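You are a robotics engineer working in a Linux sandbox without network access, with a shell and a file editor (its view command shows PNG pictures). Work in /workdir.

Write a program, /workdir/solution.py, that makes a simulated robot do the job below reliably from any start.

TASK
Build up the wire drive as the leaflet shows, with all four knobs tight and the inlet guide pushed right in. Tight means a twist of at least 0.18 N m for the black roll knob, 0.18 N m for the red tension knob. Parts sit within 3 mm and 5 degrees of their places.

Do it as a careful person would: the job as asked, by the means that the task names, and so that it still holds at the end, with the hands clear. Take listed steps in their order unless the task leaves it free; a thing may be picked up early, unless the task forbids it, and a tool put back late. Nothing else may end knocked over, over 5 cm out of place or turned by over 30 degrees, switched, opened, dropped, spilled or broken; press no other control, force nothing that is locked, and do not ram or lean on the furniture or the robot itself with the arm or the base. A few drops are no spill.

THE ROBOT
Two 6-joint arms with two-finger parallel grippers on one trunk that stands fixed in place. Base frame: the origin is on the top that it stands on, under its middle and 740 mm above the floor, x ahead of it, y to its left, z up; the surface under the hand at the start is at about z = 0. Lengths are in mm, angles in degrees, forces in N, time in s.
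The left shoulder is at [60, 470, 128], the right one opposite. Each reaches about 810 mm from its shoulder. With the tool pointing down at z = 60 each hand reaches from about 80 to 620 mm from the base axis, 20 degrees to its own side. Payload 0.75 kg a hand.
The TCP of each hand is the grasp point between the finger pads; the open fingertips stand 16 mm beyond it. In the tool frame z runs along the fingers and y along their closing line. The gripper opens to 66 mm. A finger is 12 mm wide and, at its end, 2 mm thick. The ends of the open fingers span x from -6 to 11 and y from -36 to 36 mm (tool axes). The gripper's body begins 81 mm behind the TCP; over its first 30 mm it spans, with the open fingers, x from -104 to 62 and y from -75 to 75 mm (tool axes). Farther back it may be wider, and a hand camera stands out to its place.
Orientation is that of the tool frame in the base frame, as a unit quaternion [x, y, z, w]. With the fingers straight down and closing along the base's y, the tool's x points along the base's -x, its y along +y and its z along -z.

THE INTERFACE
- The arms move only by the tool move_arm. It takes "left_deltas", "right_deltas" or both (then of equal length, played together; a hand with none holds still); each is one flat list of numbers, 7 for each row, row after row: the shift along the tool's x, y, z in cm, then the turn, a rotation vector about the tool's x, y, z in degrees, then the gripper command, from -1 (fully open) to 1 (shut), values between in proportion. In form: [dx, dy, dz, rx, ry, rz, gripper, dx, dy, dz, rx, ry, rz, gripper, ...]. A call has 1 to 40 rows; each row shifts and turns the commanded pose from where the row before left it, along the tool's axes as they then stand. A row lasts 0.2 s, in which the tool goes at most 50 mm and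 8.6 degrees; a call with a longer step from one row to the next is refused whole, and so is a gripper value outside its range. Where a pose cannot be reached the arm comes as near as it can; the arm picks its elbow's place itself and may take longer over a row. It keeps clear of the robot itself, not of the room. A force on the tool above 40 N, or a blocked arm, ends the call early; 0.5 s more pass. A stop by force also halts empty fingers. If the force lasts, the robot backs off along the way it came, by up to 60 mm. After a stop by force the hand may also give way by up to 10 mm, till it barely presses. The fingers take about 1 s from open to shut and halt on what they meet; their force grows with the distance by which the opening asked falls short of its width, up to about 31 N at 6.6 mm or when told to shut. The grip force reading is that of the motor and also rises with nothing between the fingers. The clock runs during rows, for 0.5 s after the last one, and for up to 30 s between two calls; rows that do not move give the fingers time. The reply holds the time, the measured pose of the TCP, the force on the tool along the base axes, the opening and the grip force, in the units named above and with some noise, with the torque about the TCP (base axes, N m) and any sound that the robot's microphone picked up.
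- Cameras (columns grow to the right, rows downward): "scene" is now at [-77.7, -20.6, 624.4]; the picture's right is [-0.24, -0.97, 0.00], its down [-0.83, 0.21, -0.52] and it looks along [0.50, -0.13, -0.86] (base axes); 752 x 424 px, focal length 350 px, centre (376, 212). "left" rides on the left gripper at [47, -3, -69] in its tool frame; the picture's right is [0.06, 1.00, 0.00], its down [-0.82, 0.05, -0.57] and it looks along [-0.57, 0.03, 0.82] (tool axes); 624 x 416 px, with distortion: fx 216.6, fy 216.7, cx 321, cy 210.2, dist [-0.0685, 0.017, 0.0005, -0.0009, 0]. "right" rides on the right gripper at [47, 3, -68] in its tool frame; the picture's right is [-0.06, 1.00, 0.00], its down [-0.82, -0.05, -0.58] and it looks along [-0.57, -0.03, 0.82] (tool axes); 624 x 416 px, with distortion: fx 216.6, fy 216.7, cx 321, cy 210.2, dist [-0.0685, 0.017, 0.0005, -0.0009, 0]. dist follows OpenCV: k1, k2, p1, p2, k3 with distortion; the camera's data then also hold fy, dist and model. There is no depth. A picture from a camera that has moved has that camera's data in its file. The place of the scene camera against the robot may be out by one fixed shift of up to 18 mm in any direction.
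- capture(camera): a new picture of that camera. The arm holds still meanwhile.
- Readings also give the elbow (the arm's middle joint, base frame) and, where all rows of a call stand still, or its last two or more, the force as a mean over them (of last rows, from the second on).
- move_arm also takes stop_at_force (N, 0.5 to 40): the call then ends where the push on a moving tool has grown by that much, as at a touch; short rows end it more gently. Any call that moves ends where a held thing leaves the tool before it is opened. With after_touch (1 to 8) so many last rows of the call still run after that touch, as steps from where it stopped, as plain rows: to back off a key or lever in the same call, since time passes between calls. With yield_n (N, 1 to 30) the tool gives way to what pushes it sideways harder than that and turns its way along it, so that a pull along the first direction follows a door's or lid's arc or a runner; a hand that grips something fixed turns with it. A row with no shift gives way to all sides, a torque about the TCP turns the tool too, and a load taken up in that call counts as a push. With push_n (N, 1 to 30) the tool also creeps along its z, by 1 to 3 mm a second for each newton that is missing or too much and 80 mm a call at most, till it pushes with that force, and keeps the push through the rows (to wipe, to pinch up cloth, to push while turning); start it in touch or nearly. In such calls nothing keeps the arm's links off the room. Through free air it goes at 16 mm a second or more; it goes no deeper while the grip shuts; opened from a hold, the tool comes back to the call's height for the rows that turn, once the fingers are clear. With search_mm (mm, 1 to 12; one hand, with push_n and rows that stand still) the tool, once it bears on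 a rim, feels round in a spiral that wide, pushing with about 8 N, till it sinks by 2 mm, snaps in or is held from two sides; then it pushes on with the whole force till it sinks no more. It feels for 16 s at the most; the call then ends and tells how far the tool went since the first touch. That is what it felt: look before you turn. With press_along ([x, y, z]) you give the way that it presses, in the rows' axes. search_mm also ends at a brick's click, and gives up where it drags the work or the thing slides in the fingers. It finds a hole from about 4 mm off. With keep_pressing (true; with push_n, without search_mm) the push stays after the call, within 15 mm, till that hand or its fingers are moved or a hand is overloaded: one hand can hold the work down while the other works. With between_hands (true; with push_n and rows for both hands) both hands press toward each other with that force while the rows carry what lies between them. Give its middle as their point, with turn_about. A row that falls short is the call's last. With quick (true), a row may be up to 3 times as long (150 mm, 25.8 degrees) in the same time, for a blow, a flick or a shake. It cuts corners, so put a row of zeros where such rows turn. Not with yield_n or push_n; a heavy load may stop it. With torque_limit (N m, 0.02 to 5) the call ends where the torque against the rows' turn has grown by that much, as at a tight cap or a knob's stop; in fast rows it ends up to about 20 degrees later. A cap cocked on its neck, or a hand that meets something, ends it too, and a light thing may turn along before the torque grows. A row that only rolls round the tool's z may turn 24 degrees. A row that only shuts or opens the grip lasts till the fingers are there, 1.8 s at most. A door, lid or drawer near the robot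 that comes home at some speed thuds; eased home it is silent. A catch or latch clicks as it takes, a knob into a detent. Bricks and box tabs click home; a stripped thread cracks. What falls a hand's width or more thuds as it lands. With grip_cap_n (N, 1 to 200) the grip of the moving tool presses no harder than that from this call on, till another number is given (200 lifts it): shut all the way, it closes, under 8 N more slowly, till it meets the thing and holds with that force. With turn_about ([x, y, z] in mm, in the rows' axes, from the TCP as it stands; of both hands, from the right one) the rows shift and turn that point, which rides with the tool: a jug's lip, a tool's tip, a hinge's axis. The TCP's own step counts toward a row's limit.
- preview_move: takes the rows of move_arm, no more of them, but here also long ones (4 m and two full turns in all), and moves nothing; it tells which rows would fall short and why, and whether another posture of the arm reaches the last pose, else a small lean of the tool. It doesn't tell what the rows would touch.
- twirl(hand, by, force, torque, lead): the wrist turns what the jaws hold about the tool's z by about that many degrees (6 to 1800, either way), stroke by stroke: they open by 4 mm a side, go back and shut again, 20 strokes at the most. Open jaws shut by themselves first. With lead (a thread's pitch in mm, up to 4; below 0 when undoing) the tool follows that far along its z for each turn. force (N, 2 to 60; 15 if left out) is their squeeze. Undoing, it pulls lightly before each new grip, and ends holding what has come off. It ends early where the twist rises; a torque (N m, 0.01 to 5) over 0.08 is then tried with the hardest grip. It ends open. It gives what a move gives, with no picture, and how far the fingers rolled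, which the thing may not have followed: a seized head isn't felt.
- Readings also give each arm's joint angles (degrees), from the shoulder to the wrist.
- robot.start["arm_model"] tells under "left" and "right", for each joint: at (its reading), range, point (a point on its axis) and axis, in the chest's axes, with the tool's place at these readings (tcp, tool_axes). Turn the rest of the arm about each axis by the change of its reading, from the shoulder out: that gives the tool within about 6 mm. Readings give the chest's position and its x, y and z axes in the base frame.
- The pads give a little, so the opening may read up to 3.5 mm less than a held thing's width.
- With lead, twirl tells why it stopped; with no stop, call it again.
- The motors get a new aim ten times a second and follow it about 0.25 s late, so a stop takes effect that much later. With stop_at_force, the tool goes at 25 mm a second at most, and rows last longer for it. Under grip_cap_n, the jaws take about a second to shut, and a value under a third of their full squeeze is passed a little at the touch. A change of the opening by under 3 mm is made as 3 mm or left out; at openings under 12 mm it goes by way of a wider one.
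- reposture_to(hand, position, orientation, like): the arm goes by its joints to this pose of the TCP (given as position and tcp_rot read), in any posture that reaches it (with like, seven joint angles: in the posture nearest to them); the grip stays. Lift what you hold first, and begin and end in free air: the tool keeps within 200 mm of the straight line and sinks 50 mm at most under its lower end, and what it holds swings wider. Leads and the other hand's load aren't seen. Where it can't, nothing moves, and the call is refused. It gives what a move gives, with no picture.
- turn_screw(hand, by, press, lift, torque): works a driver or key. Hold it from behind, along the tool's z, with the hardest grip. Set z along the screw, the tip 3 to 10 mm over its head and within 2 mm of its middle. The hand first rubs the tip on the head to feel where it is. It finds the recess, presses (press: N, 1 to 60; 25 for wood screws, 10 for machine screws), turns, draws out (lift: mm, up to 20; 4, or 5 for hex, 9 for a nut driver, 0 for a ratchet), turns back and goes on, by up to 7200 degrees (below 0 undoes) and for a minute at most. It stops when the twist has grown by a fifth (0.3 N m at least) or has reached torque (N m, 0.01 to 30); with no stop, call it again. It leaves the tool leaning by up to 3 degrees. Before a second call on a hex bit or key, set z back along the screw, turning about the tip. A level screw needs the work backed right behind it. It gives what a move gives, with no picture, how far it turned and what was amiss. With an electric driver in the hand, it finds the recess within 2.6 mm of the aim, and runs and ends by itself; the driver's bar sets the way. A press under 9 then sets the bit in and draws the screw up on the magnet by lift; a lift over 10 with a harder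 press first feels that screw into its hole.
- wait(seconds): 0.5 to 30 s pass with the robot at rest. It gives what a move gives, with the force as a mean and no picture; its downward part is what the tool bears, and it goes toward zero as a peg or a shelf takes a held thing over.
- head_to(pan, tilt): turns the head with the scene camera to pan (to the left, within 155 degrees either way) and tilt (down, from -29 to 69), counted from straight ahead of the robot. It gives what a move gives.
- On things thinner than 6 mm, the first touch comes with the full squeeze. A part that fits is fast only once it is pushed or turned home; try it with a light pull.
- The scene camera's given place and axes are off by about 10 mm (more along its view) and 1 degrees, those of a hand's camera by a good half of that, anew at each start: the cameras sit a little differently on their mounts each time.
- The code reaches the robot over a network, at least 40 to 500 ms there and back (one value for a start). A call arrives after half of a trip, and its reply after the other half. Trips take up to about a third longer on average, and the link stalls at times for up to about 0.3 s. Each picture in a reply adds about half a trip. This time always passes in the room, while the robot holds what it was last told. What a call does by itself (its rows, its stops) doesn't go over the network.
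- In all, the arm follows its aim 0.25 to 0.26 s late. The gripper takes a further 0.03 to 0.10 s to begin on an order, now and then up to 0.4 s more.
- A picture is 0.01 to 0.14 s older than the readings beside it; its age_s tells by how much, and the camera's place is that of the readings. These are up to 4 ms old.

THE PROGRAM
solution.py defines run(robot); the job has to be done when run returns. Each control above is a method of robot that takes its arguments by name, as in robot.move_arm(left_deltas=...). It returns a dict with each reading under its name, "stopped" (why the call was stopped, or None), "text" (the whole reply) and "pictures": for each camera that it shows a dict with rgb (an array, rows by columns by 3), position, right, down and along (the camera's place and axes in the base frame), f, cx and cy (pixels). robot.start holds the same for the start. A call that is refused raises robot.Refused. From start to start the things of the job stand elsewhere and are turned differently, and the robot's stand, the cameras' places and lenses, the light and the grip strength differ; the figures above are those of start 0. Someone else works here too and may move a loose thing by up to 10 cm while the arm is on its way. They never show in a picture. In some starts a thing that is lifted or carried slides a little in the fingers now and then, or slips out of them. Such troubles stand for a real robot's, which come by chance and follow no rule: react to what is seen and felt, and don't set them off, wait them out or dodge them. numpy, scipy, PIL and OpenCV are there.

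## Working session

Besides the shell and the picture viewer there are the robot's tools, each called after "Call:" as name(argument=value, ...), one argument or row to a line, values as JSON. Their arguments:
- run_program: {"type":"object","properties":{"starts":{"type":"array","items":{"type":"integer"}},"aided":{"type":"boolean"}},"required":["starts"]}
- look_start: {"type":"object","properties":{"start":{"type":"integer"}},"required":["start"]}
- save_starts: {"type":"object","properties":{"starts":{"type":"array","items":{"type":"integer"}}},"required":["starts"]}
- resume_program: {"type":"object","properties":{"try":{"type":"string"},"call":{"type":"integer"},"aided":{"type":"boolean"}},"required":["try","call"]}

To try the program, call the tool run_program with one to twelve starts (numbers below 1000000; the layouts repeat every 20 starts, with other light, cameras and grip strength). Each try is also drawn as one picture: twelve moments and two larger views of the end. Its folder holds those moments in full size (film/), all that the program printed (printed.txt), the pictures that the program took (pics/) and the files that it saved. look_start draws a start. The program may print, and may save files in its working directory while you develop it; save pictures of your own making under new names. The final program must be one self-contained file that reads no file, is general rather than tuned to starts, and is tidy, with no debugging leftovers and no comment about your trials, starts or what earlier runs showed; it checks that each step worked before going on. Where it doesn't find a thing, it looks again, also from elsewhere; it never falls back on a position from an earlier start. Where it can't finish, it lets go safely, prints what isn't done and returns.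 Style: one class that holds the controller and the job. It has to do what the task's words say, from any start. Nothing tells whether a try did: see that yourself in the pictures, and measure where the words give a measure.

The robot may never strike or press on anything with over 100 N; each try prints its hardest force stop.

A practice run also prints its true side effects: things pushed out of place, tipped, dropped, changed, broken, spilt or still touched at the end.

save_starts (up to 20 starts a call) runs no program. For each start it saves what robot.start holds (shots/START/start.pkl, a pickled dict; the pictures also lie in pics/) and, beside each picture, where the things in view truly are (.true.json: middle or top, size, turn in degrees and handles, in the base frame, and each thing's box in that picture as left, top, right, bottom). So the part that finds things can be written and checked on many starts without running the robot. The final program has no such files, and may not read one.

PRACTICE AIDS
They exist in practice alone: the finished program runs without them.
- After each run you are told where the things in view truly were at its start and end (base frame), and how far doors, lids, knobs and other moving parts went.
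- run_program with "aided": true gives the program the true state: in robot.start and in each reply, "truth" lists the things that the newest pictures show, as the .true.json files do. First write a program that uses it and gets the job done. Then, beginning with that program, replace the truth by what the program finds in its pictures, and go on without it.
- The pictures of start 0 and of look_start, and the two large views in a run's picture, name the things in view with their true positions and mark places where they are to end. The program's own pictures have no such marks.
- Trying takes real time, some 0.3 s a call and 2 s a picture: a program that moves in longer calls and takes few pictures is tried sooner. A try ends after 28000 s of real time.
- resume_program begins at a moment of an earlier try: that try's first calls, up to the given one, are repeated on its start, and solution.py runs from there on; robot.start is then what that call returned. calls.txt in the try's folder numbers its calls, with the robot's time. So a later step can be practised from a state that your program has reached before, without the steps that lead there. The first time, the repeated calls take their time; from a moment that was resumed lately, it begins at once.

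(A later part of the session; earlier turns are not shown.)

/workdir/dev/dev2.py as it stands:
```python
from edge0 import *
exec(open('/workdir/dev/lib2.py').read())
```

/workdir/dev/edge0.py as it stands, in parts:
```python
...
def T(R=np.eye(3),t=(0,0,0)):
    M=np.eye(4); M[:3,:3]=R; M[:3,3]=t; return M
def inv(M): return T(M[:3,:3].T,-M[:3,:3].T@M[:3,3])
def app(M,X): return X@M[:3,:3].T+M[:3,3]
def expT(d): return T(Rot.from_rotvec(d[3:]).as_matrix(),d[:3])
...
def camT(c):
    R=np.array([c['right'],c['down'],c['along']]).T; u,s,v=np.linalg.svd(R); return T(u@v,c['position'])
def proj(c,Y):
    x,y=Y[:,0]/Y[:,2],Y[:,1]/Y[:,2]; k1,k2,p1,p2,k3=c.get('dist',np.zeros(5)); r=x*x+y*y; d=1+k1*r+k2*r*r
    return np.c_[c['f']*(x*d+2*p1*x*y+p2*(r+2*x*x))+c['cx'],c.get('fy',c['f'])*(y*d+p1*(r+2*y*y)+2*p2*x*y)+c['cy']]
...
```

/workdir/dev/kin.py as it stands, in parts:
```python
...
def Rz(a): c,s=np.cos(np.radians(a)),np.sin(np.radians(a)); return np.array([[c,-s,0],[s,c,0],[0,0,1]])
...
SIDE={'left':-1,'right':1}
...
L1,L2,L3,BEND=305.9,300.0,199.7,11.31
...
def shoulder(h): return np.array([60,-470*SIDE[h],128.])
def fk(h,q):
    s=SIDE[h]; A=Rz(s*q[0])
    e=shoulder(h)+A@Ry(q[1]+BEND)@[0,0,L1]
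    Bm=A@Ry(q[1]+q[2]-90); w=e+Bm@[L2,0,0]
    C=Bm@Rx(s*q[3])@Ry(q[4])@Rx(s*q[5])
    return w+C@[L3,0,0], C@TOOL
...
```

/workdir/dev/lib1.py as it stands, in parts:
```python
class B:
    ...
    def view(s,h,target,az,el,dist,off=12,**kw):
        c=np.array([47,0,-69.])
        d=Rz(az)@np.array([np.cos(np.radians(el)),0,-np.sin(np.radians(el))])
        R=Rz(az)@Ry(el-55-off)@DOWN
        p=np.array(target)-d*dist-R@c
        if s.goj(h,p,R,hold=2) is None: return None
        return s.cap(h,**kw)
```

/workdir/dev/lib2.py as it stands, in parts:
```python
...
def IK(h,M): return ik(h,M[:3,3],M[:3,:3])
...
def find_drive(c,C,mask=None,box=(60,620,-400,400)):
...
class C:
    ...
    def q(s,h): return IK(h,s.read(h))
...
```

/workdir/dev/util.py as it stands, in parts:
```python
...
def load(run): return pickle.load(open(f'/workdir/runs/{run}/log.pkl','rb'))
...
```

View /workdir/v/a.png

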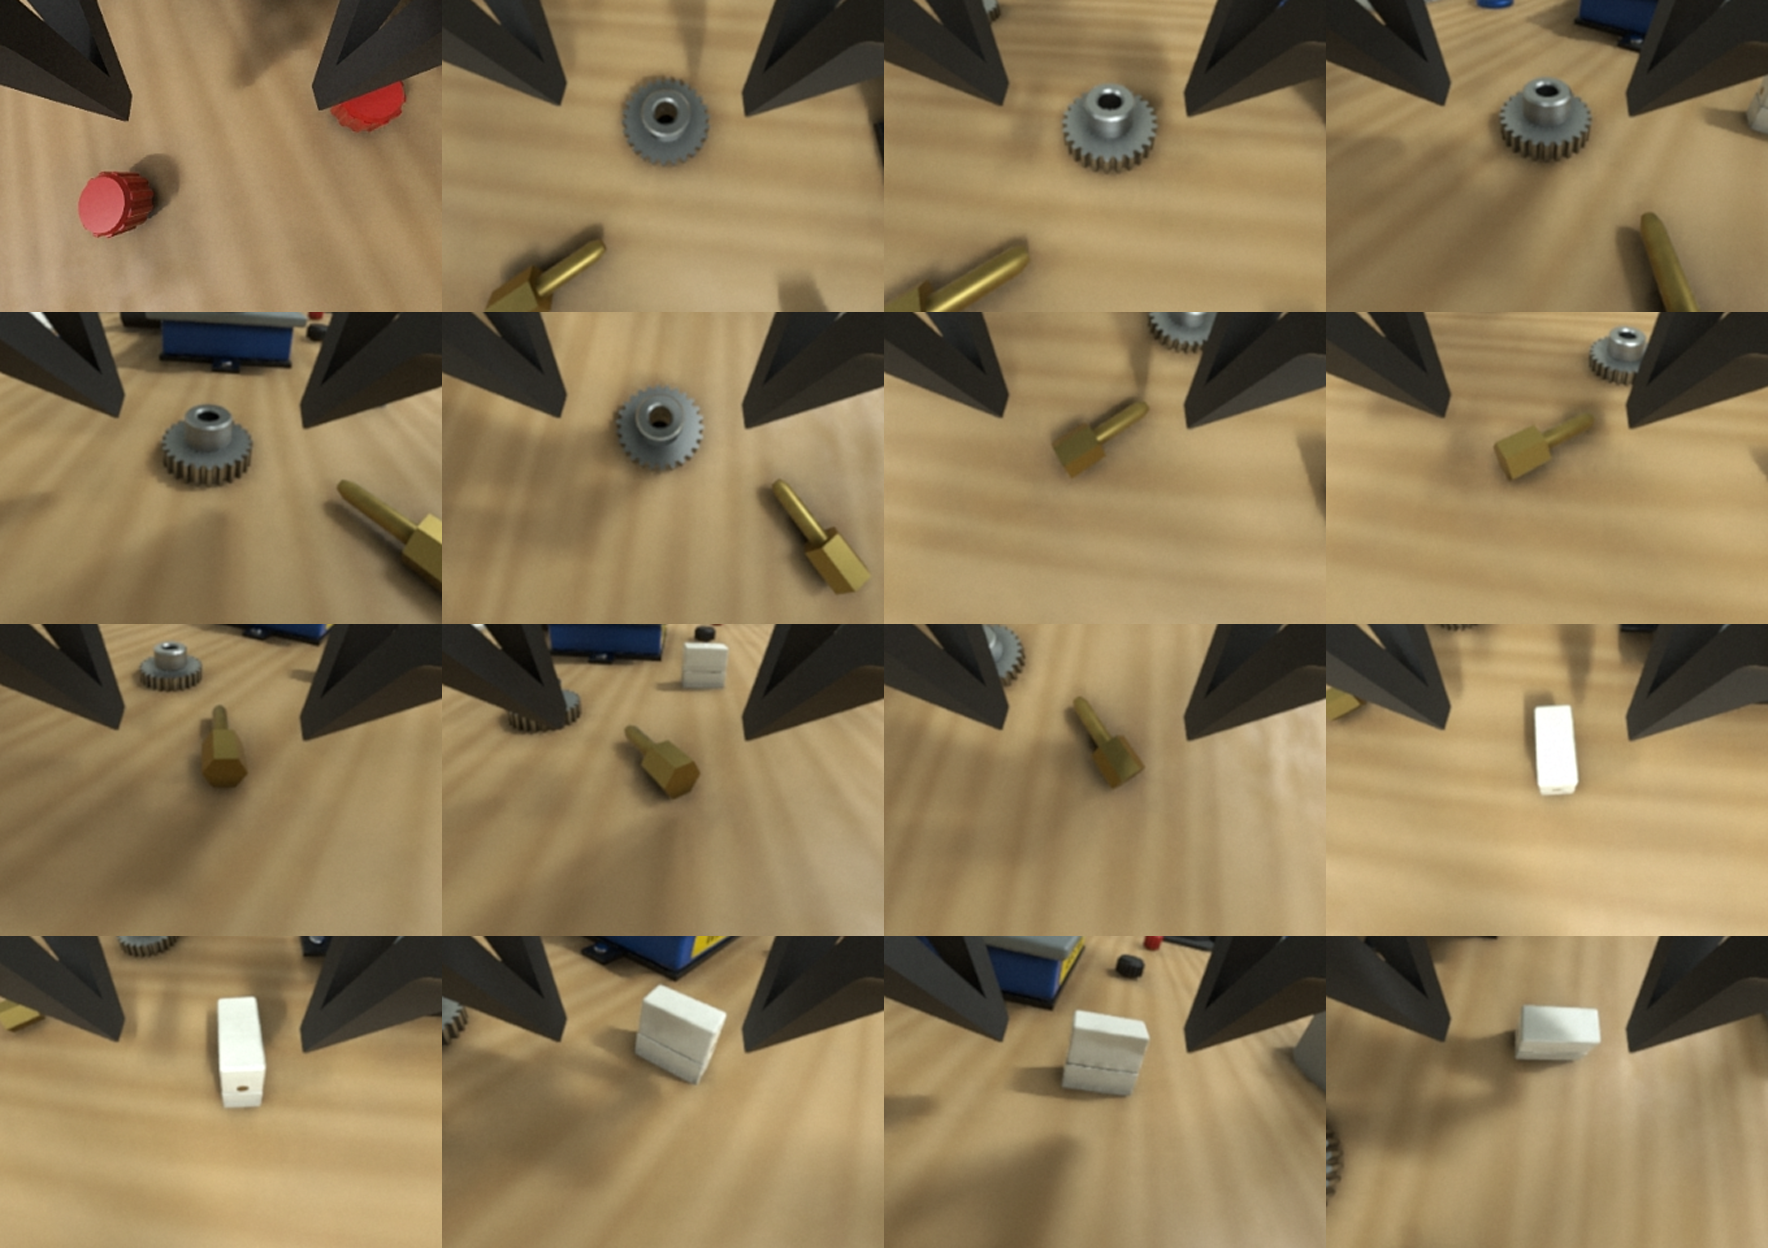

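```bash
cd /workdir/dev; cat > lay.py <<'E'
from dev2 import *
from scipy.optimize import least_squares
out={}
for s in range(20):
    d=pickle.load(open(f'/workdir/shots/{s}/start.pkl','rb')); c=d['pictures']['scene']; th=json.load(open(f'/workdir/shots/{s}/pics/000_scene.true.json'))['things']
    th=[t for t in th if 'leaf' not in t['name']]; C=camT(c)
    P=np.array([t['centre'] for t in th]); U=np.array([[(t['box'][0]+t['box'][2])/2,(t['box'][1]+t['box'][3])/2] for t in th])
    r=least_squares(lambda y:np.r_[(proj(c,app(inv(C@expT(y)),P))-U).ravel(),y/([15]*3+[.03]*3)],np.zeros(6),loss='soft_l1'); C2=C@expT(r.x)
    b=find_drive(c,C2); W=T(Rz(b[3]),[b[1],b[2],0]); out[s]=b
    f=lambda p:'%3d/%3d'%tuple(np.hypot(*(np.array(p)-shoulder(h))[:2]) for h in ('left','right'))
    print(s,'%.2f (%d,%d) yaw %d'%b,len(th),'| guide',f(app(W,np.array([0,0,0]))),'shaft',*[f(app(W,np.array([-20.5,y,0]))) for y in (40,-40)],'post',*[f(app(W,np.array([44,y,0]))) for y in (63,-63)],'inlet',f(app(W,np.array([0,125,0]))),'cam',r.x[:3].round(0),np.degrees(r.x[3:]).round(1))
    print('     ',' '.join(t['name'].split()[0][:5]+':'+f(t['centre']) for t in sorted(th,key=lambda t:t['name'])))
pickle.dump(out,open('/tmp/lay.pkl','wb'))
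E
python lay.py
```

```text
0 0.88 (292,-100) yaw 0 12 | guide 615/436 shaft 570/461 645/391 post 577/513 690/412 inlet 501/546 cam [ 3.  6. -8.] [ 0.3 -0.4  0.1]
      black:606/363 black:867/294 blue:757/469 blue:617/601 centr:439/537 drive:421/636 drive:414/783 inlet:349/654 press:788/345 press:900/389 red:780/270 red:752/205
1 0.89 (342,2) yaw 0 12 | guide 546/549 shaft 501/574 571/504 post 519/626 623/523 inlet 444/660 cam [10. 11. 21.] [ 1.2  0.  -0.3]
      black:590/419 black:716/412 blue:713/505 blue:354/802 centr:328/620 drive:439/793 drive:401/901 inlet:379/659 press:943/533 press:644/312 red:747/318 red:776/397
2 0.88 (342,-102) yaw 0 12 | guide 637/463 shaft 592/484 665/419 post 604/540 713/446 inlet 528/567 cam [ 1. 12.  3.] [ 0.1 -0.   1.2]
      black:814/331 black:862/259 blue:500/708 blue:508/450 centr:515/473 drive:378/726 drive:589/626 inlet:417/573 press:640/360 press:887/394 red:751/366 red:765/214
3 0.86 (290,-50) yaw 0 12 | guide 568/478 shaft 523/505 597/433 post 532/555 644/450 inlet 457/591 cam [-15.  11.  -1.] [ 0.7 -1.9 -0.4]
      black:712/377 black:764/302 blue:508/447 blue:341/693 centr:377/596 drive:523/642 drive:303/822 inlet:269/675 press:816/401 press:717/491 red:719/272 red:776/211
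4 0.86 (344,-100) yaw 0 12 | guide 636/466 shaft 591/487 664/422 post 603/543 712/449 inlet 527/570 cam [ 5. 18. -9.] [-0.1 -0.5 -0.1]
      black:805/365 black:727/320 blue:471/660 blue:495/803 centr:423/519 drive:536/456 drive:611/605 inlet:372/624 press:739/242 press:960/342 red:630/391 red:856/195
5 0.89 (342,2) yaw 0 12 | guide 546/549 shaft 501/574 571/504 post 519/626 623/523 inlet 444/660 cam [ 4.  1. -1.] [ 1.6 -1.3  0.7]
      black:688/459 black:798/349 blue:587/681 blue:235/728 centr:345/621 drive:321/857 drive:543/448 inlet:423/673 press:760/237 press:962/443 red:607/413 red:701/353
6 0.86 (240,-48) yaw 0 12 | guide 548/458 shaft 503/488 580/413 post 507/534 622/423 inlet 432/575 cam [ 3. 16.  1.] [0.3 0.8 1. ]
      black:704/319 black:771/295 blue:723/416 blue:493/595 centr:402/538 drive:358/647 drive:358/585 inlet:258/685 press:884/166 press:989/378 red:609/331 red:674/287
7 0.89 (342,-100) yaw 0 12 | guide 635/465 shaft 591/486 663/421 post 602/542 712/447 inlet 526/569 cam [  0.  13. -18.] [-0.6  0.3  0.7]
      black:821/464 black:793/344 blue:546/424 blue:357/600 centr:453/618 drive:570/659 drive:455/742 inlet:404/679 press:980/457 press:667/613 red:621/353 red:834/154
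8 0.87 (340,2) yaw 0 12 | guide 545/548 shaft 500/574 570/503 post 518/625 622/521 inlet 442/659 cam [ 4. -8.  0.] [-0.9  0.5 -0.2]
      black:706/432 black:739/335 blue:320/781 blue:322/878 centr:459/520 drive:312/658 drive:222/862 inlet:361/683 press:839/392 press:689/529 red:594/423 red:725/262
9 0.88 (342,52) yaw 0 12 | guide 504/593 shaft 459/619 527/548 post 481/669 581/562 inlet 406/705 cam [-1.  8. -3.] [0.6 0.8 0.7]
      black:691/438 black:755/285 blue:406/563 blue:517/736 centr:243/772 drive:323/832 drive:156/821 inlet:346/716 press:611/367 press:876/553 red:634/429 red:684/282
10 0.91 (292,52) yaw 0 12 | guide 478/571 shaft 433/600 504/526 post 449/646 554/535 inlet 373/687 cam [-4. 16.  4.] [ 0.6  0.3 -0.2]
      black:504/457 black:636/326 blue:144/811 blue:300/680 centr:248/704 drive:410/546 drive:349/890 inlet:314/810 press:761/182 press:869/307 red:644/355 red:680/434
11 0.89 (340,2) yaw 0 12 | guide 545/548 shaft 500/574 570/503 post 518/625 622/521 inlet 442/659 cam [-2.  4. 19.] [ 0.2 -0.9  0.7]
      black:689/545 black:783/414 blue:434/557 blue:366/686 centr:435/693 drive:370/912 drive:523/449 inlet:272/768 press:890/438 press:650/294 red:684/343 red:788/267
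12 0.91 (342,0) yaw 0 12 | guide 548/548 shaft 503/573 573/503 post 521/624 624/521 inlet 445/658 cam [13. 19. -8.] [-1.2  0.6  0.6]
      black:608/399 black:759/364 blue:731/453 blue:425/538 centr:401/539 drive:525/743 drive:366/730 inlet:337/809 press:662/289 press:855/317 red:550/414 red:747/274
13 0.90 (292,-50) yaw 0 12 | guide 569/479 shaft 524/506 598/434 post 533/556 645/451 inlet 458/592 cam [-8. -2. -3.] [-0.4 -0.4  0.1]
      black:763/258 black:826/263 blue:360/580 blue:502/853 centr:382/619 drive:601/356 drive:338/713 inlet:419/624 press:755/386 press:935/410 red:685/341 red:738/219
14 0.88 (342,0) yaw 0 12 | guide 548/548 shaft 503/573 573/503 post 521/624 624/521 inlet 445/658 cam [ -2.  19. -14.] [-0.2 -0.3  1.6]
      black:701/464 black:705/366 blue:585/666 blue:389/769 centr:379/564 drive:475/897 drive:450/690 inlet:329/759 press:935/347 press:660/280 red:657/352 red:692/278
15 0.90 (342,0) yaw 0 12 | guide 548/548 shaft 503/573 573/503 post 521/624 624/521 inlet 445/658 cam [-12.   6.  10.] [0.5 0.4 0.5]
      black:631/388 black:742/331 blue:410/714 blue:538/420 centr:490/499 drive:376/646 drive:589/859 inlet:252/777 press:777/476 press:913/368 red:666/399 red:799/234
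16 0.91 (342,0) yaw 0 12 | guide 548/548 shaft 503/573 573/503 post 521/624 624/521 inlet 445/658 cam [ 3. 25. -4.] [ 1.7 -0.4 -0.4]
      black:733/445 black:848/383 blue:461/538 blue:451/491 centr:337/722 drive:289/835 drive:446/703 inlet:244/775 press:540/443 press:952/498 red:676/345 red:694/265
17 0.87 (340,-100) yaw 0 12 | guide 635/464 shaft 590/485 662/419 post 601/540 711/446 inlet 525/568 cam [-4. -1. -7.] [ 0.  -1.1 -0.7]
      black:797/367 black:827/207 blue:635/324 blue:438/768 centr:416/557 drive:547/394 drive:273/685 inlet:461/622 press:652/607 press:925/353 red:760/240 red:773/198
18 0.89 (342,-100) yaw 0 12 | guide 635/465 shaft 591/486 663/421 post 602/542 712/447 inlet 526/569 cam [4. 6. 0.] [ 0.2 -0.   0.2]
      black:724/310 black:939/404 blue:693/601 blue:475/682 centr:447/585 drive:307/634 drive:451/509 inlet:385/578 press:852/419 press:958/200 red:693/284 red:852/250
19 0.88 (292,-100) yaw 0 12 | guide 615/436 shaft 570/461 645/391 post 577/513 690/412 inlet 501/546 cam [10. -4. 15.] [ 0.6 -1.4 -0.8]
      black:789/269 black:722/255 blue:552/398 blue:518/605 centr:485/487 drive:619/563 drive:368/659 inlet:441/501 press:986/363 press:706/234 red:632/317 red:911/204
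```

```bash
cd /workdir/dev; cat > fr0.py <<'E'
from dev2 import *
rows=[]
for run in ('007_start1','007_start3','007_start17','007_start18','006_start0'):
    L=load(run); prev={}
    for e in L:
        h=e.get('h')
        if e['kind']!='move' or h not in SIDE: continue
        r=e['r']; q=IK(h,T(Rot.from_quat(r[h+'_tcp_rot']).as_matrix(),r[h+'_position'])); cm=e['cmd']
        if not isinstance(cm,np.ndarray): continue
        qc=IK(h,cm)
        if q is None or qc is None: continue
        if h in prev:
            p,R=fk(h,q); w=p-R[:,2]*L3-shoulder(h); el=L1*np.sin(np.radians(q[1]+BEND)); rr=np.hypot(*w[:2]); tip=(Rz(-SIDE[h]*q[0])@R[:,2])[0]
            rows.append((run,h,*(q-prev[h]),*(q-qc),el,rr-el,tip))
        prev[h]=q
for j in (1,2,4,0):
    print('joint',j)
    for run in ('007_start1','007_start3','007_start17','007_start18'):
      for h in SIDE:
        A=np.array([r[2:] for r in rows if r[0]==run and r[1]==h])
        print(run,h,' '.join('%s%.2f(%d,%d)'%('+' if a[j]>0 else '-',a[6+j],a[12],a[13]) for a in sorted(A,key=lambda a:(a[j]>0,a[12])) if abs(a[j])>1))
E
python fr0.py
```

```text
joint 1
007_start1 left --0.15(-109,299) -0.72(30,269) -0.95(110,294) -1.35(162,299) -1.56(197,299) +-0.39(-86,299) +0.19(203,275) +0.44(235,295) +0.78(247,287) +0.36(252,287)
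007_start1 right --0.10(-107,299) -0.77(26,267) -0.69(106,295) -1.10(156,299) -1.69(196,299) +-0.56(-85,299) +0.22(211,271) +0.08(229,295) +0.27(246,291) +0.59(261,284)
007_start3 left --0.29(-109,299) -0.68(54,270) -0.90(128,294) -1.68(232,289) -2.36(252,288) +-0.60(-84,299) +0.11(196,299) +-0.09(239,293) +0.64(265,288)
007_start3 right -0.62(-106,299) -0.56(-37,271) -0.72(53,289) -0.98(100,298) -1.60(140,295) +0.55(-83,299) +-0.23(147,297) +-0.26(165,299) +-0.09(176,299) +0.63(189,299)
007_start17 left --0.65(-107,299) -0.94(111,278) -1.13(192,299) +-0.86(-81,299) +-0.72(225,291) +-0.50(252,291)
007_start17 right -0.06(-108,299) -0.70(-53,273) -0.62(51,290) -0.68(73,298) -0.96(99,292) +-0.67(-89,299) +-0.27(144,299) +-0.18(146,297) +-0.27(157,299) +-0.42(158,299)
007_start18 left --0.11(-105,299) -0.65(109,279) -1.47(189,298) +-0.65(-82,299) +-0.41(248,293) +0.70(250,286)
007_start18 right --0.20(-109,299) -0.73(-47,272) -1.22(59,289) -1.26(87,298) -1.06(106,293) +-0.05(-83,299) +-0.54(151,299) +-0.43(162,295) +-0.29(164,299) +-0.26(167,299)
joint 2
007_start1 left -0.64(-86,299) --0.79(203,275) --0.87(235,295) --1.40(247,287) --0.77(252,287) +0.02(-109,299) +-0.42(30,269) +-0.15(110,294) +-0.67(162,299) +-0.79(197,299) +-1.16(235,296)
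007_start1 right -0.66(-85,299) --1.16(211,271) --0.80(229,295) --1.12(246,291) --1.56(261,284) +0.12(-107,299) +-0.31(26,267) +-0.00(106,295) +-0.32(156,299) +-0.92(196,299) +-0.38(229,298)
007_start3 left -0.78(-84,299) --0.17(196,299) --0.19(239,293) --1.59(265,288) +0.33(-109,299) +-0.38(54,270) +-0.29(128,294) +-1.08(232,289) +-2.11(252,288)
007_start3 right --0.18(-106,299) --0.38(-83,299) -0.28(147,297) -0.10(165,299) --0.07(176,299) --1.15(189,299) +-0.94(-37,271) +-0.10(53,289) +-0.49(100,298) +-1.07(140,295)
007_start17 left -1.08(-81,299) -0.93(225,291) -0.56(252,291) +-0.05(-107,299) +-0.39(111,278) +-0.07(192,299)
007_start17 right -0.81(-108,299) -0.83(-89,299) -0.48(144,299) --0.02(146,297) -0.35(157,299) -0.47(158,299) +-0.13(-53,273) +-0.11(51,290) +-0.12(73,298) +-0.31(99,292)
007_start18 left -0.94(-82,299) -0.68(248,293) --1.69(250,286) +0.07(-105,299) +-0.23(109,279) +-0.85(189,298)
007_start18 right -0.72(-109,299) -0.52(-83,299) -0.81(151,299) -0.03(162,295) -0.18(164,299) -0.28(167,299) +-0.18(-47,272) +-0.51(59,289) +-0.69(87,298) +-0.73(106,293)
joint 4
007_start1 left -0.36(30,269) --0.04(110,294) -0.63(162,299) -0.52(197,299) -0.65(235,296) +-0.65(-109,299) +-0.21(-86,299) +0.63(203,275) +0.82(235,295) +0.85(247,287) +0.72(252,287)
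007_start1 right -0.28(26,267) --0.08(106,295) -0.39(156,299) -0.67(196,299) -0.12(229,298) +-0.38(-107,299) +-0.37(-85,299) +0.82(211,271) +0.44(229,295) +0.84(246,291) +0.83(261,284)
007_start3 left -0.13(54,270) -0.15(128,294) -0.50(196,299) +-0.90(-109,299) +-0.41(-84,299) +0.34(232,289) +0.05(239,293) +1.20(265,288)
007_start3 right -0.97(-37,271) --0.07(53,289) -0.67(100,298) -0.66(140,295) -0.19(167,299) +0.07(-106,299) +0.13(-83,299) +-0.02(147,297) +0.21(165,299) +0.47(176,299) +1.02(189,299)
007_start17 left -0.27(111,278) --0.15(192,299) +-0.20(-107,299) +-0.50(-81,299) +-0.26(225,291) +-0.37(252,291)
007_start17 right --0.61(-53,273) --0.13(51,290) -0.02(73,298) -0.24(99,292) --0.04(153,299) +-0.46(-108,299) +-0.54(-89,299) +-0.10(144,299) +0.10(146,297) +-0.03(157,299) +-0.24(158,299)
007_start18 left -0.48(109,279) -0.69(189,298) +-0.76(-105,299) +-0.61(-82,299) +-0.07(248,293) +1.00(250,286)
007_start18 right --0.27(-47,272) -0.32(59,289) -0.44(87,298) -0.54(106,293) -0.21(161,299) +-0.36(-109,299) +-0.52(-83,299) +-0.42(151,299) +-0.06(162,295) +-0.03(164,299) +-0.18(167,299)
joint 0
007_start1 left --0.19(-109,299) --0.30(-86,299) -0.31(30,269) -0.03(110,294) --0.01(235,296) -0.04(247,287) +-0.08(162,299) +-0.11(197,299) +0.09(203,275) +-0.08(235,295) +-0.13(252,287)
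007_start1 right -0.09(-107,299) --0.07(-85,299) -0.11(26,267) -0.02(106,295) -0.06(229,298) --0.04(261,284) +-0.10(156,299) +-0.13(196,299) +0.20(211,271) +-0.07(229,295) +-0.06(246,291)
007_start3 left --0.37(-109,299) --0.32(-84,299) -0.17(128,294) -0.21(265,288) +-0.01(54,270) +0.47(196,299) +-0.20(232,289) +0.03(239,293) +-0.08(252,288)
007_start3 right --0.04(-106,299) --0.59(-83,299) --0.66(-37,271) -0.26(53,289) --0.10(167,299) -0.17(189,299) +-0.16(100,298) +-0.12(140,295) +0.09(147,297) +0.02(165,299) +0.06(176,299)
007_start17 left -0.17(-107,299) --0.78(-81,299) -0.12(111,278) --0.03(192,299) +0.16(225,291) +0.09(252,291)
007_start17 right -0.21(-89,299) -0.38(-53,273) -0.25(51,290) -0.26(157,299) -0.22(158,299) +-0.15(-108,299) +-0.01(73,298) +-0.01(99,292) +0.08(144,299) +-0.10(146,297) +-0.09(153,299)
007_start18 left --0.55(-105,299) --0.65(-82,299) --0.05(109,279) -0.05(189,298) +-0.03(248,293) +0.22(250,286)
007_start18 right --0.18(-83,299) -0.36(-47,272) -0.11(59,289) -0.02(164,299) -0.13(167,299) +-0.25(106,293) +-0.31(151,299) +-0.16(161,299) +0.12(162,295)
```

```bash
mkdir -p /workdir/src; cd /workdir/src; cat > a_geo.py <<'E'
"""Builds up the wire drive in the order of its leaflet.

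Lengths are in mm and angles in degrees. A pose is a 4 x 4 matrix.
"""
import cv2
import numpy as np
from scipy.spatial.transform import Rotation

# ---------------------------------------------------------------- poses


def twist(d):
    """The pose of a shift (first three numbers) and a rotation vector (last three)."""
    pose = np.eye(4)
    pose[:3, :3] = cv2.Rodrigues(np.radians(np.asarray(d[3:], float)))[0]
    pose[:3, 3] = d[:3]
    return pose


def untwist(pose):
    return np.r_[pose[:3, 3], Rotation.from_matrix(pose[:3, :3]).as_rotvec(degrees=True)]


def shift(x=0.0, y=0.0, z=0.0):
    pose = np.eye(4)
    pose[:3, 3] = x, y, z
    return pose


def turn(axis, angle):
    i, j = {'x': (1, 2), 'y': (2, 0), 'z': (0, 1)}[axis]
    pose = np.eye(4)
    pose[i, i] = pose[j, j] = np.cos(np.radians(angle))
    pose[j, i] = np.sin(np.radians(angle))
    pose[i, j] = -pose[j, i]
    return pose


def inv(pose):
    return np.linalg.inv(pose)


def apply(pose, points):
    return np.asarray(points, float) @ pose[:3, :3].T + pose[:3, 3]


def unit(v):
    return v / (np.linalg.norm(v, axis=-1, keepdims=True) + 1e-12)


def wrap(angle, period=360):
    return (angle + period / 2) % period - period / 2


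def yaw_of(pose):
    return np.degrees(np.arctan2(pose[1, 0] - pose[0, 1], pose[0, 0] + pose[1, 1]))


def tilt_of(pose):
    return np.degrees(np.arccos(np.clip(pose[2, 2], -1, 1)))


def spread(*deviations):
    return np.diag(np.square(np.array(deviations, float)))


# ---------------------------------------------------------------- the arms

SIDE = {'left': -1, 'right': 1}
UPPER_ARM, FOREARM, HAND_LENGTH, ELBOW_BEND = 305.9, 300.0, 199.7, 11.31
JOINT_LOW = np.array([-175, -104, 2, -175, -105, -175.0])
JOINT_HIGH = np.array([175, 70, 178, 175, 126, 175.0])
DOWN = turn('y', 180)
CAMERA_MOUNT = {'left': twist([47.3, -2.9, -67.8, -28.075, -26.413, 83.595]),
                'right': twist([46.95, 2.5, -68.2, -26.872, -28.505, 90.184])}


def shoulder(hand):
    return np.array([60, -470 * SIDE[hand], 128.0])


def forward(hand, q):
    """The tool's pose at the joint angles q."""
    s = SIDE[hand]
    return (shift(*shoulder(hand)) @ turn('z', s * q[0]) @ turn('y', q[1] + ELBOW_BEND)
            @ shift(z=UPPER_ARM) @ turn('y', q[2] - 90 - ELBOW_BEND) @ shift(FOREARM)
            @ turn('x', s * q[3]) @ turn('y', q[4]) @ turn('x', s * q[5])
            @ shift(HAND_LENGTH) @ turn('y', 90))


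def joints(hand, pose):
    """The joint angles, elbow up, for a pose of the tool; None if it is too far away."""
    s = SIDE[hand]
    wrist = pose[:3, 3] - pose[:3, 2] * HAND_LENGTH - shoulder(hand)
    d = np.linalg.norm(wrist)
    if not 60 < d < UPPER_ARM + FOREARM - 0.2:
        return None
    waist = np.degrees(np.arctan2(wrist[1], wrist[0]))
    lift = np.degrees(np.arccos((UPPER_ARM ** 2 + d * d - FOREARM ** 2) / (2 * UPPER_ARM * d)))
    inner = np.degrees(np.arccos((UPPER_ARM ** 2 + FOREARM ** 2 - d * d) / (2 * UPPER_ARM * FOREARM)))
    q1 = 90 - np.degrees(np.arcsin(wrist[2] / d)) - lift - ELBOW_BEND
    q2 = 180 - inner + ELBOW_BEND
    m = (turn('z', waist) @ turn('y', q1 + q2 - 90)).T @ pose @ turn('y', -90)
    q3, q4, q5 = np.degrees([np.arctan2(m[1, 0], -m[2, 0]), np.arccos(np.clip(m[0, 0], -1, 1)),
                             np.arctan2(m[0, 1], m[0, 2])])
    return np.array([s * waist, q1, q2, s * q3, q4, s * q5])


# ---------------------------------------------------------------- shapes
#
# A shape is a list of convex solids. Each solid carries marks: points on its edges, by which it is
# found in a picture. A mark is a row of: point (3), direction (3), the normals of the two faces
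# that meet there (3 + 3), the edge's rounding, and its weight as an outline and as a crease.


def marks_along(a, b, n1, n2, rounding=0.0, weights=(1, 0.5), step=2.5, trim=1.5):
    a, b = np.array(a, float), np.array(b, float)
    length = np.linalg.norm(b - a) - 2 * trim
    count = max(1, int(length / step))
    points = a + np.outer(trim + length * (np.arange(count) + 0.5) / count, unit(b - a))
    return np.c_[points, np.tile(np.r_[unit(b - a), n1, n2, rounding, weights], (count, 1))]


def marks_around(radius, z, face, side, rounding=0.0, weights=(1, 0.5), centre=(0, 0)):
    """Marks on a circle where a face (+1 up, -1 down) meets a wall (side 1) or just ends (side 0)."""
    count = max(12, int(radius * 3.5))
    angle = np.arange(count) * 2 * np.pi / count
    out = np.c_[np.cos(angle), np.sin(angle), 0 * angle]
    up = np.tile([0, 0, face], (count, 1))
    points = out * (radius - rounding) + [*centre, z - face * rounding]
    return np.c_[points, np.cross([0, 0, 1], out), up, out if side else up,
                 np.tile([rounding, *weights], (count, 1))]


def prism(outline, z0, z1, colour, at=np.eye(4), rounding=0.0, weights=(1, 0.5), holes=(), step=2.5):
    """An upright prism on an anticlockwise outline, with holes (x, y, radius) in its top."""
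    outline = np.array(outline, float)
    along = unit(np.roll(outline, -1, 0) - outline)
    normals = np.c_[along[:, 1], -along[:, 0], 0 * along[:, 0]]
    before = np.roll(normals, 1, 0)
    corners = np.c_[outline, 0 * along[:, 0]]
    core = corners - rounding * (normals + before) / (1 + (normals * before).sum(1))[:, None]
    low, high = core + [0, 0, z0 + rounding], core + [0, 0, z1 - rounding]
    marks = [marks_around(r, z1, 1, 0, weights=(0, 1), centre=(x, y)) for x, y, r in holes]
    for i, normal in enumerate(normals):
        j = (i + 1) % len(normals)
        marks += [marks_along(low[i], high[i], before[i], normal, rounding, weights, step),
                  marks_along(high[i], high[j], [0, 0, 1], normal, rounding, weights, step),
                  marks_along(low[i], low[j], [0, 0, -1], normal, rounding, weights, step)]
    return dict(at=at, colour=colour, marks=np.vstack(marks), z=(z0, z1), corners=corners,
                normals=normals, offsets=(normals * corners).sum(1), slack=0.3 + 0.35 * rounding)


def box(x, y, z, colour, **options):
    return prism([(x[0], y[0]), (x[1], y[0]), (x[1], y[1]), (x[0], y[1])], *z, colour, **options)


def rod(radius, z0, z1, colour, at=np.eye(4), show='side top foot', rounding=0.0, holes=(), weight=1.0):
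    """An upright cylinder; show names the edges that are sharp enough to be looked for."""
    marks = [np.zeros((0, 15))] + [marks_around(r, z1, 1, 0, weights=(0, 1)) for r in holes]
    if 'top' in show:
        marks.append(marks_around(radius, z1, 1, 1, rounding, (weight, weight / 2)))
    if 'foot' in show:
        marks.append(marks_around(radius, z0, -1, 1, rounding, (weight, 0)))
    return dict(at=at, colour=colour, marks=np.vstack(marks), z=(z0, z1), radius=radius,
                side=weight * ('side' in show), slack=0.3 + 0.35 * rounding)


def placed(shape, pose):
    return [dict(solid, at=pose @ solid['at']) for solid in shape]


def solid_edges(solid, eye):
    """Points, directions, outward normals (zero on creases) and weights of the edges facing the eye."""
    eye = apply(inv(solid['at']), eye)
    m = solid['marks']
    a, b = (((eye - m[:, :3]) * m[:, i:i + 3]).sum(1, keepdims=True) for i in (6, 9))
    crease = (a > 0) & (b > 0)
    normals = unit(np.where(crease, m[:, 6:9] + m[:, 9:12], abs(b) * m[:, 6:9] + abs(a) * m[:, 9:12]))
    weights = np.where(crease, m[:, 14:], m[:, 13:14] * ((a > 0) | (b > 0)))
    rows = [np.c_[m[:, :3] + m[:, 12:13] * normals, m[:, 3:6], normals * ~crease, weights]]
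    if solid.get('side') and np.hypot(*eye[:2]) > 1.2 * solid['radius']:
        z = np.arange(solid['z'][0] + 1.5, solid['z'][1] - 1, 2)
        for sign in (-1, 1):
            angle = np.arctan2(eye[1], eye[0]) + sign * np.arccos(solid['radius'] / np.hypot(*eye[:2]))
            out = np.array([np.cos(angle), np.sin(angle), 0])
            rows.append(np.c_[out * solid['radius'] + np.outer(z, [0, 0, 1]),
                              np.tile(np.r_[0, 0, 1, out, solid['side']], (len(z), 1))])
    rows = np.vstack(rows)
    rows = rows[rows[:, 9] > 0]
    axes = solid['at'][:3, :3].T
    return np.c_[apply(solid['at'], rows[:, :3]), rows[:, 3:6] @ axes, rows[:, 6:9] @ axes, rows[:, 9]]


def ray_entry(solid, eye, points, grow=0.0):
    """Where the rays from the eye (0) to the points (1) enter the solid; inf where they miss it."""
    back = inv(solid['at'])
    eye = apply(back, eye)
    rays = apply(back, points) - eye + 1e-9
    ends = (np.array(solid['z']) + [-grow, grow] - eye[2]) / rays[:, 2:]
    enter, leave = ends.min(1), ends.max(1)
    if 'radius' in solid:
        a, b = (rays[:, :2] ** 2).sum(1), rays[:, :2] @ eye[:2]
        root = np.sqrt(np.maximum(b * b - a * (eye[:2] @ eye[:2] - (solid['radius'] + grow) ** 2), 0))
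        enter, leave = np.maximum(enter, (-b - root) / a), np.minimum(leave, (-b + root) / a)
    else:
        rate = rays @ solid['normals'].T
        cuts = (solid['offsets'] + grow - solid['normals'] @ eye) / rate
        enter = np.maximum(enter, np.where(rate < 0, cuts, -np.inf).max(1))
        leave = np.minimum(leave, np.where(rate > 0, cuts, np.inf).min(1))
    return np.where((enter < leave) & (leave > 0), enter, np.inf)


def gap_to(shape, points):
    """The distance of each point from the shape, below zero inside it."""
    gaps = np.full(len(points), np.inf)
    for solid in shape:
        p = apply(inv(solid['at']), points)
        if 'radius' in solid:
            across = np.hypot(p[:, 0], p[:, 1]) - solid['radius']
        else:
            across = (p @ solid['normals'].T - solid['offsets']).max(1)
        along = np.maximum(solid['z'][0] - p[:, 2], p[:, 2] - solid['z'][1])
        outside = np.hypot(np.maximum(across, 0), np.maximum(along, 0))
        gaps = np.minimum(gaps, outside + np.minimum(np.maximum(across, along), 0))
    return gaps


E
cat > b_models.py <<'E'
# ---------------------------------------------------------------- the drive and its parts
#
# The drive's frame lies on the table under the two dowels, x toward the motor and y along the wire.

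ALONG_Y = turn('x', -90)
PLATE = box((-65, 70), (-100, 100), (39, 49), 'grey', rounding=2.7, weights=(1, 0), step=3)
DRIVE = [PLATE,
         rod(21, 49, 62, 'grey', shift(-35), show=''),
         rod(3.9, -125, -69, 'brass', shift(z=68) @ ALONG_Y, show='side')]
for sign in (1, -1):
    DRIVE += [box((-13, 13), (-11, 11), (46, 80), 'grey', at=shift(0, 87 * sign), rounding=0.8, step=3),
              rod(8.9, 49, 51, 'grey', shift(-20.5, 40 * sign), show='top', weight=0.6),
              rod(4.9, 51, 73, 'grey', shift(-20.5, 40 * sign), show='side'),
              rod(4, 73, 83, 'grey', shift(-20.5, 40 * sign), show='side'),
              rod(2.4, 49, 59.5, 'grey', shift(0, 9 * sign), show='side foot'),
              rod(3.9, 49, 72.5, 'grey', shift(44, 17 * sign), show='side foot'),
              rod(3.9, 49, 80, 'grey', shift(44, 63 * sign), show='side foot')]

# The fingers' edges in the tool frame, for the finger on the +y side of a shut gripper.
FINGER_EDGES = [((5, 0, 16.56), (0, 0, 16.44), (0, -1, 1)),
                ((-3.81, 0.57, 10), (-18.32, 4.62, -30), (-1, -1, 0)),
                ((9.34, 3.84, 12), (14.1, 14.43, -12), (1, 0.3, 0))]
FINGER_OUTLINE = [(8.4, 0, 16.6), (8.4, 1.9, 16.6), (14.1, 14.4, -12), (14.1, 40, -12), (14.1, 90, -12),
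                  (-30, 70, -60), (-31, 8.1, -65), (-18.3, 4.6, -30), (-1.5, 0, 16.5)]


E
cat > c_vision.py <<'E'
# ---------------------------------------------------------------- pictures


def project(view, points):
    """Pixels of points given in the camera's frame."""
    depth = np.maximum(points[..., 2], 1)
    x, y = np.clip(points[..., 0] / depth, -2.2, 2.2), np.clip(points[..., 1] / depth, -2.2, 2.2)
    k1, k2, p1, p2, _ = view.get('dist', np.zeros(5))
    r = x * x + y * y
    bulge = 1 + k1 * r + k2 * r * r
    u = x * bulge + 2 * p1 * x * y + p2 * (r + 2 * x * x)
    v = y * bulge + p1 * (r + 2 * y * y) + 2 * p2 * x * y
    return np.stack([view['f'] * u + view['cx'], view.get('fy', view['f']) * v + view['cy']], -1)


def lookup(image, pixels, outside=0):
    """The image's values at the nearest pixels."""
    u, v = np.round(pixels[..., 0]).astype(int), np.round(pixels[..., 1]).astype(int)
    inside = (u >= 3) & (u < image.shape[1] - 3) & (v >= 3) & (v < image.shape[0] - 3)
    values = image[v * inside, u * inside]
    values[~inside] = outside
    return values


def finger_mask(view, mount, width):
    """True where the fingers may fill the picture of their hand's camera."""
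    mask = np.zeros(view['rgb'].shape[:2], np.uint8)
    corners = np.array(FINGER_OUTLINE) + [0, width / 2, 0]
    outline = np.linspace(corners, np.roll(corners, -1, 0), 6, axis=1).reshape(-1, 3)
    for sign in (1, -1):
        pixels = project(view, apply(inv(mount), outline * [1, sign, 1]))
        cv2.fillPoly(mask, [np.round(pixels).astype(np.int32)], 1)
    return cv2.dilate(mask, cv2.getStructuringElement(cv2.MORPH_ELLIPSE, (7, 7))) > 0


def finger_edges(width):
    rows = [marks_along(a, b, out, out, step=1.5, trim=0) for a, b, out in FINGER_EDGES]
    rows = np.vstack(rows)[:, :10]
    rows[:, 1] += width / 2
    rows[:, 9] = 1
    return np.vstack([rows, rows * [1, -1, 1, 1, -1, 1, 1, -1, 1, 1]])


def edge_channels(rgb):
    image = cv2.GaussianBlur(rgb.astype(np.float32), (0, 0), 0.6)
    r, g, b = image.transpose(2, 0, 1)
    return np.dstack([image.mean(2), 1.5 * (r - b), 1.5 * (g - (r + b) / 2)])


def visible_edges(view, shape, pose, screens=()):
    """The shape's edges that the view can show; pose takes the shape to the camera's frame."""
    eye = inv(pose)[:3, 3]
    rows = np.vstack([solid_edges(solid, eye) for solid in shape])
    points = apply(pose, rows[:, :3])
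    rows = rows[(points[:, 2] > 20) & lookup(view['free'], project(view, points))]
    for solid in shape:
        rows = rows[ray_entry(solid, eye, rows[:, :3], -solid['slack']) >= 1]
    for solid in screens:
        rows = rows[ray_entry(solid, eye, rows[:, :3], 1.5) >= 1]
    return rows


def find_edges(image, pixels, normals, reach, falling):
    """Offsets along the normals to the best edge within reach, and its strength (0 for none)."""
    steps = np.arange(-reach - 1.5, reach + 1.6, 0.5)
    profile = 0
    for aside in (-1, 0, 1):
        start = pixels + aside * normals[:, ::-1] * [-1, 1]
        grid = (start[:, None] + normals[:, None] * steps[:, None]).astype(np.float32)
        samples = cv2.remap(image, grid, None, cv2.INTER_CUBIC, borderMode=cv2.BORDER_REPLICATE)
        profile = profile + samples.reshape(len(pixels), len(steps), -1) / 3
    slope = (profile[:, :-3] - profile[:, 3:]) / 1.5
    slope = np.maximum(slope[..., 0], 0) if falling else np.linalg.norm(slope, axis=2)
    places = steps[2:-3] - 0.0 * 0.25 + 0.25
    left, middle, right = slope[:, :-2], slope[:, 1:-1], slope[:, 2:]
    peak = (middle > left) & (middle >= right) & (middle > 4)
    score = peak * middle ** 0.7 * np.exp(-0.5 * (places / (0.6 * reach)) ** 2)
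    best = np.arange(len(pixels)), score.argmax(1)
    fine = 0.25 * (left - right)[best] / np.minimum((left - 2 * middle + right)[best], -1e-6)
    return (places[best[1]] + fine) * peak[best], middle[best] * peak[best]


def fit_edges(view, edges_at, prior, covariance, coarse=(), fine=(4, 2.5, 2, 2), likeness=None, start=None):
    """Moves a shape from its prior pose (camera frame) till its edges lie on those of the picture.

    The coarse passes look for the outline only, where the likeness image falls. Returns the pose, its
    covariance and the share of the edges that the picture bears out.
    """
    pose = prior if start is None else start
    stiffness = np.linalg.inv(covariance)
    information, share = stiffness, 0.0
    for number, reach in enumerate((*coarse, *fine)):
        rough = number < len(coarse)
        rows = edges_at(pose)
        if rough:
            rows = rows[rows[:, 6:9].any(1)]
        if len(rows) < 8:
            return prior, covariance, 0.0
        points = rows[:, :3]
        pixels = project(view, apply(pose, points))
        along = unit(project(view, apply(pose, points + 0.1 * rows[:, 3:6])) - pixels)
        normals = along[:, ::-1] * [-1, 1]
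        outward = project(view, apply(pose, points + 0.1 * rows[:, 6:9])) - pixels
        normals[(normals * outward).sum(1) < 0] *= -1
        offsets, strength = find_edges(likeness if rough else view['edges'], pixels, normals, reach, rough)
        found = pixels + normals * offsets[:, None]
        for step in range(5):
            errors = [((project(view, apply(pose @ twist(d), points)) - found) * normals).sum(1)
                      for d in np.eye(7, 6, -1) * 0.01]
            error, slopes = errors[0], (np.array(errors[1:]) - errors[0]).T / 0.01
            scale = max(0.6, 0.5 * reach / (step + 1))
            weights = rows[:, 9] * np.minimum(strength / 12, 1) / (1.5 * scale * (1 + (error / scale) ** 2)) ** 2
            information = slopes.T @ (slopes * weights[:, None]) + stiffness
            pull = slopes.T @ (weights * error) + stiffness @ untwist(inv(prior) @ pose)
            pose = pose @ twist(-np.linalg.solve(information, pull))
        share = np.average((strength > 0) & (abs(error) < 0.8), weights=rows[:, 9])
    return pose, np.linalg.inv(information), share


def find_drive(view):
    """The pose of the drive's grey plate on the wood, within a few mm, and how well it matches."""
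    xs, ys = np.arange(60, 620, 2.0), np.arange(-400, 400, 2.0)
    grid = np.stack(np.meshgrid(xs, ys, [PLATE['z'][1]], indexing='ij'), -1)[:, :, 0]
    pixels = project(view, apply(inv(view['pose']), grid))
    seen = lookup(view['free'], pixels)
    colour = np.log(lookup(view['rgb'], pixels) + 4.0)
    warmth, light = colour[..., 0] - colour[..., 2], colour.mean(2)
    wood = seen & (warmth > 0.3)
    if wood.sum() < 500:
        return np.eye(4), 0.0
    warmth, light = warmth - np.median(warmth[wood]), light - np.median(light[wood])
    grey = (abs(warmth + 0.71) < 0.29) & (abs(light + 0.3) < 0.6)
    votes = (seen * (1.0 * grey - (warmth > -0.3))).astype(np.float32)
    best = np.eye(4), 0.0
    for yaw in range(-30, 31, 2):
        pattern = np.zeros((140, 140), np.float32)
        for margin, value in ((20, -1), (0, 1)):
            corners = apply(turn('z', yaw), PLATE['corners'] + margin * np.sign(PLATE['corners']))
            cv2.fillPoly(pattern, [np.round(70 + corners[:, 1::-1] / 2).astype(np.int32)], value)
        match = cv2.matchTemplate(votes, pattern, cv2.TM_CCORR) / abs(pattern).sum()
        _, score, _, (j, i) = cv2.minMaxLoc(match)
        if score > best[1]:
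            best = shift(xs[i + 70], ys[j + 70]) @ turn('z', yaw), score
    return best


E
sed -i 's/places = steps\[2:-3\] - 0.0 \* 0.25 + 0.25/places = steps[2:-2][:-1] + 0.25/' c_vision.py
sed -i 's/places = steps\[2:-2\]\[:-1\] + 0.25/places = steps[2:-3] + 0.25/' c_vision.py
python - <<'E'
import numpy as np
steps=np.arange(-5.5,5.6,.5); og=(steps[3:]+steps[:-3])/2; print(og[1:-1], steps[2:-3]+.25)
print(np.degrees([-0.490,-0.461,1.459]),np.degrees([-0.469,-0.4975,1.574]))
E
```

```text
[-4.25 -3.75 -3.25 -2.75 -2.25 -1.75 -1.25 -0.75 -0.25  0.25  0.75  1.25
  1.75  2.25  2.75  3.25  3.75  4.25] [-4.25 -3.75 -3.25 -2.75 -2.25 -1.75 -1.25 -0.75 -0.25  0.25  0.75  1.25
  1.75  2.25  2.75  3.25  3.75  4.25]
[-28.07493196 -26.41335436  83.59454231] [-26.87172059 -28.50465031  90.18355695]
```

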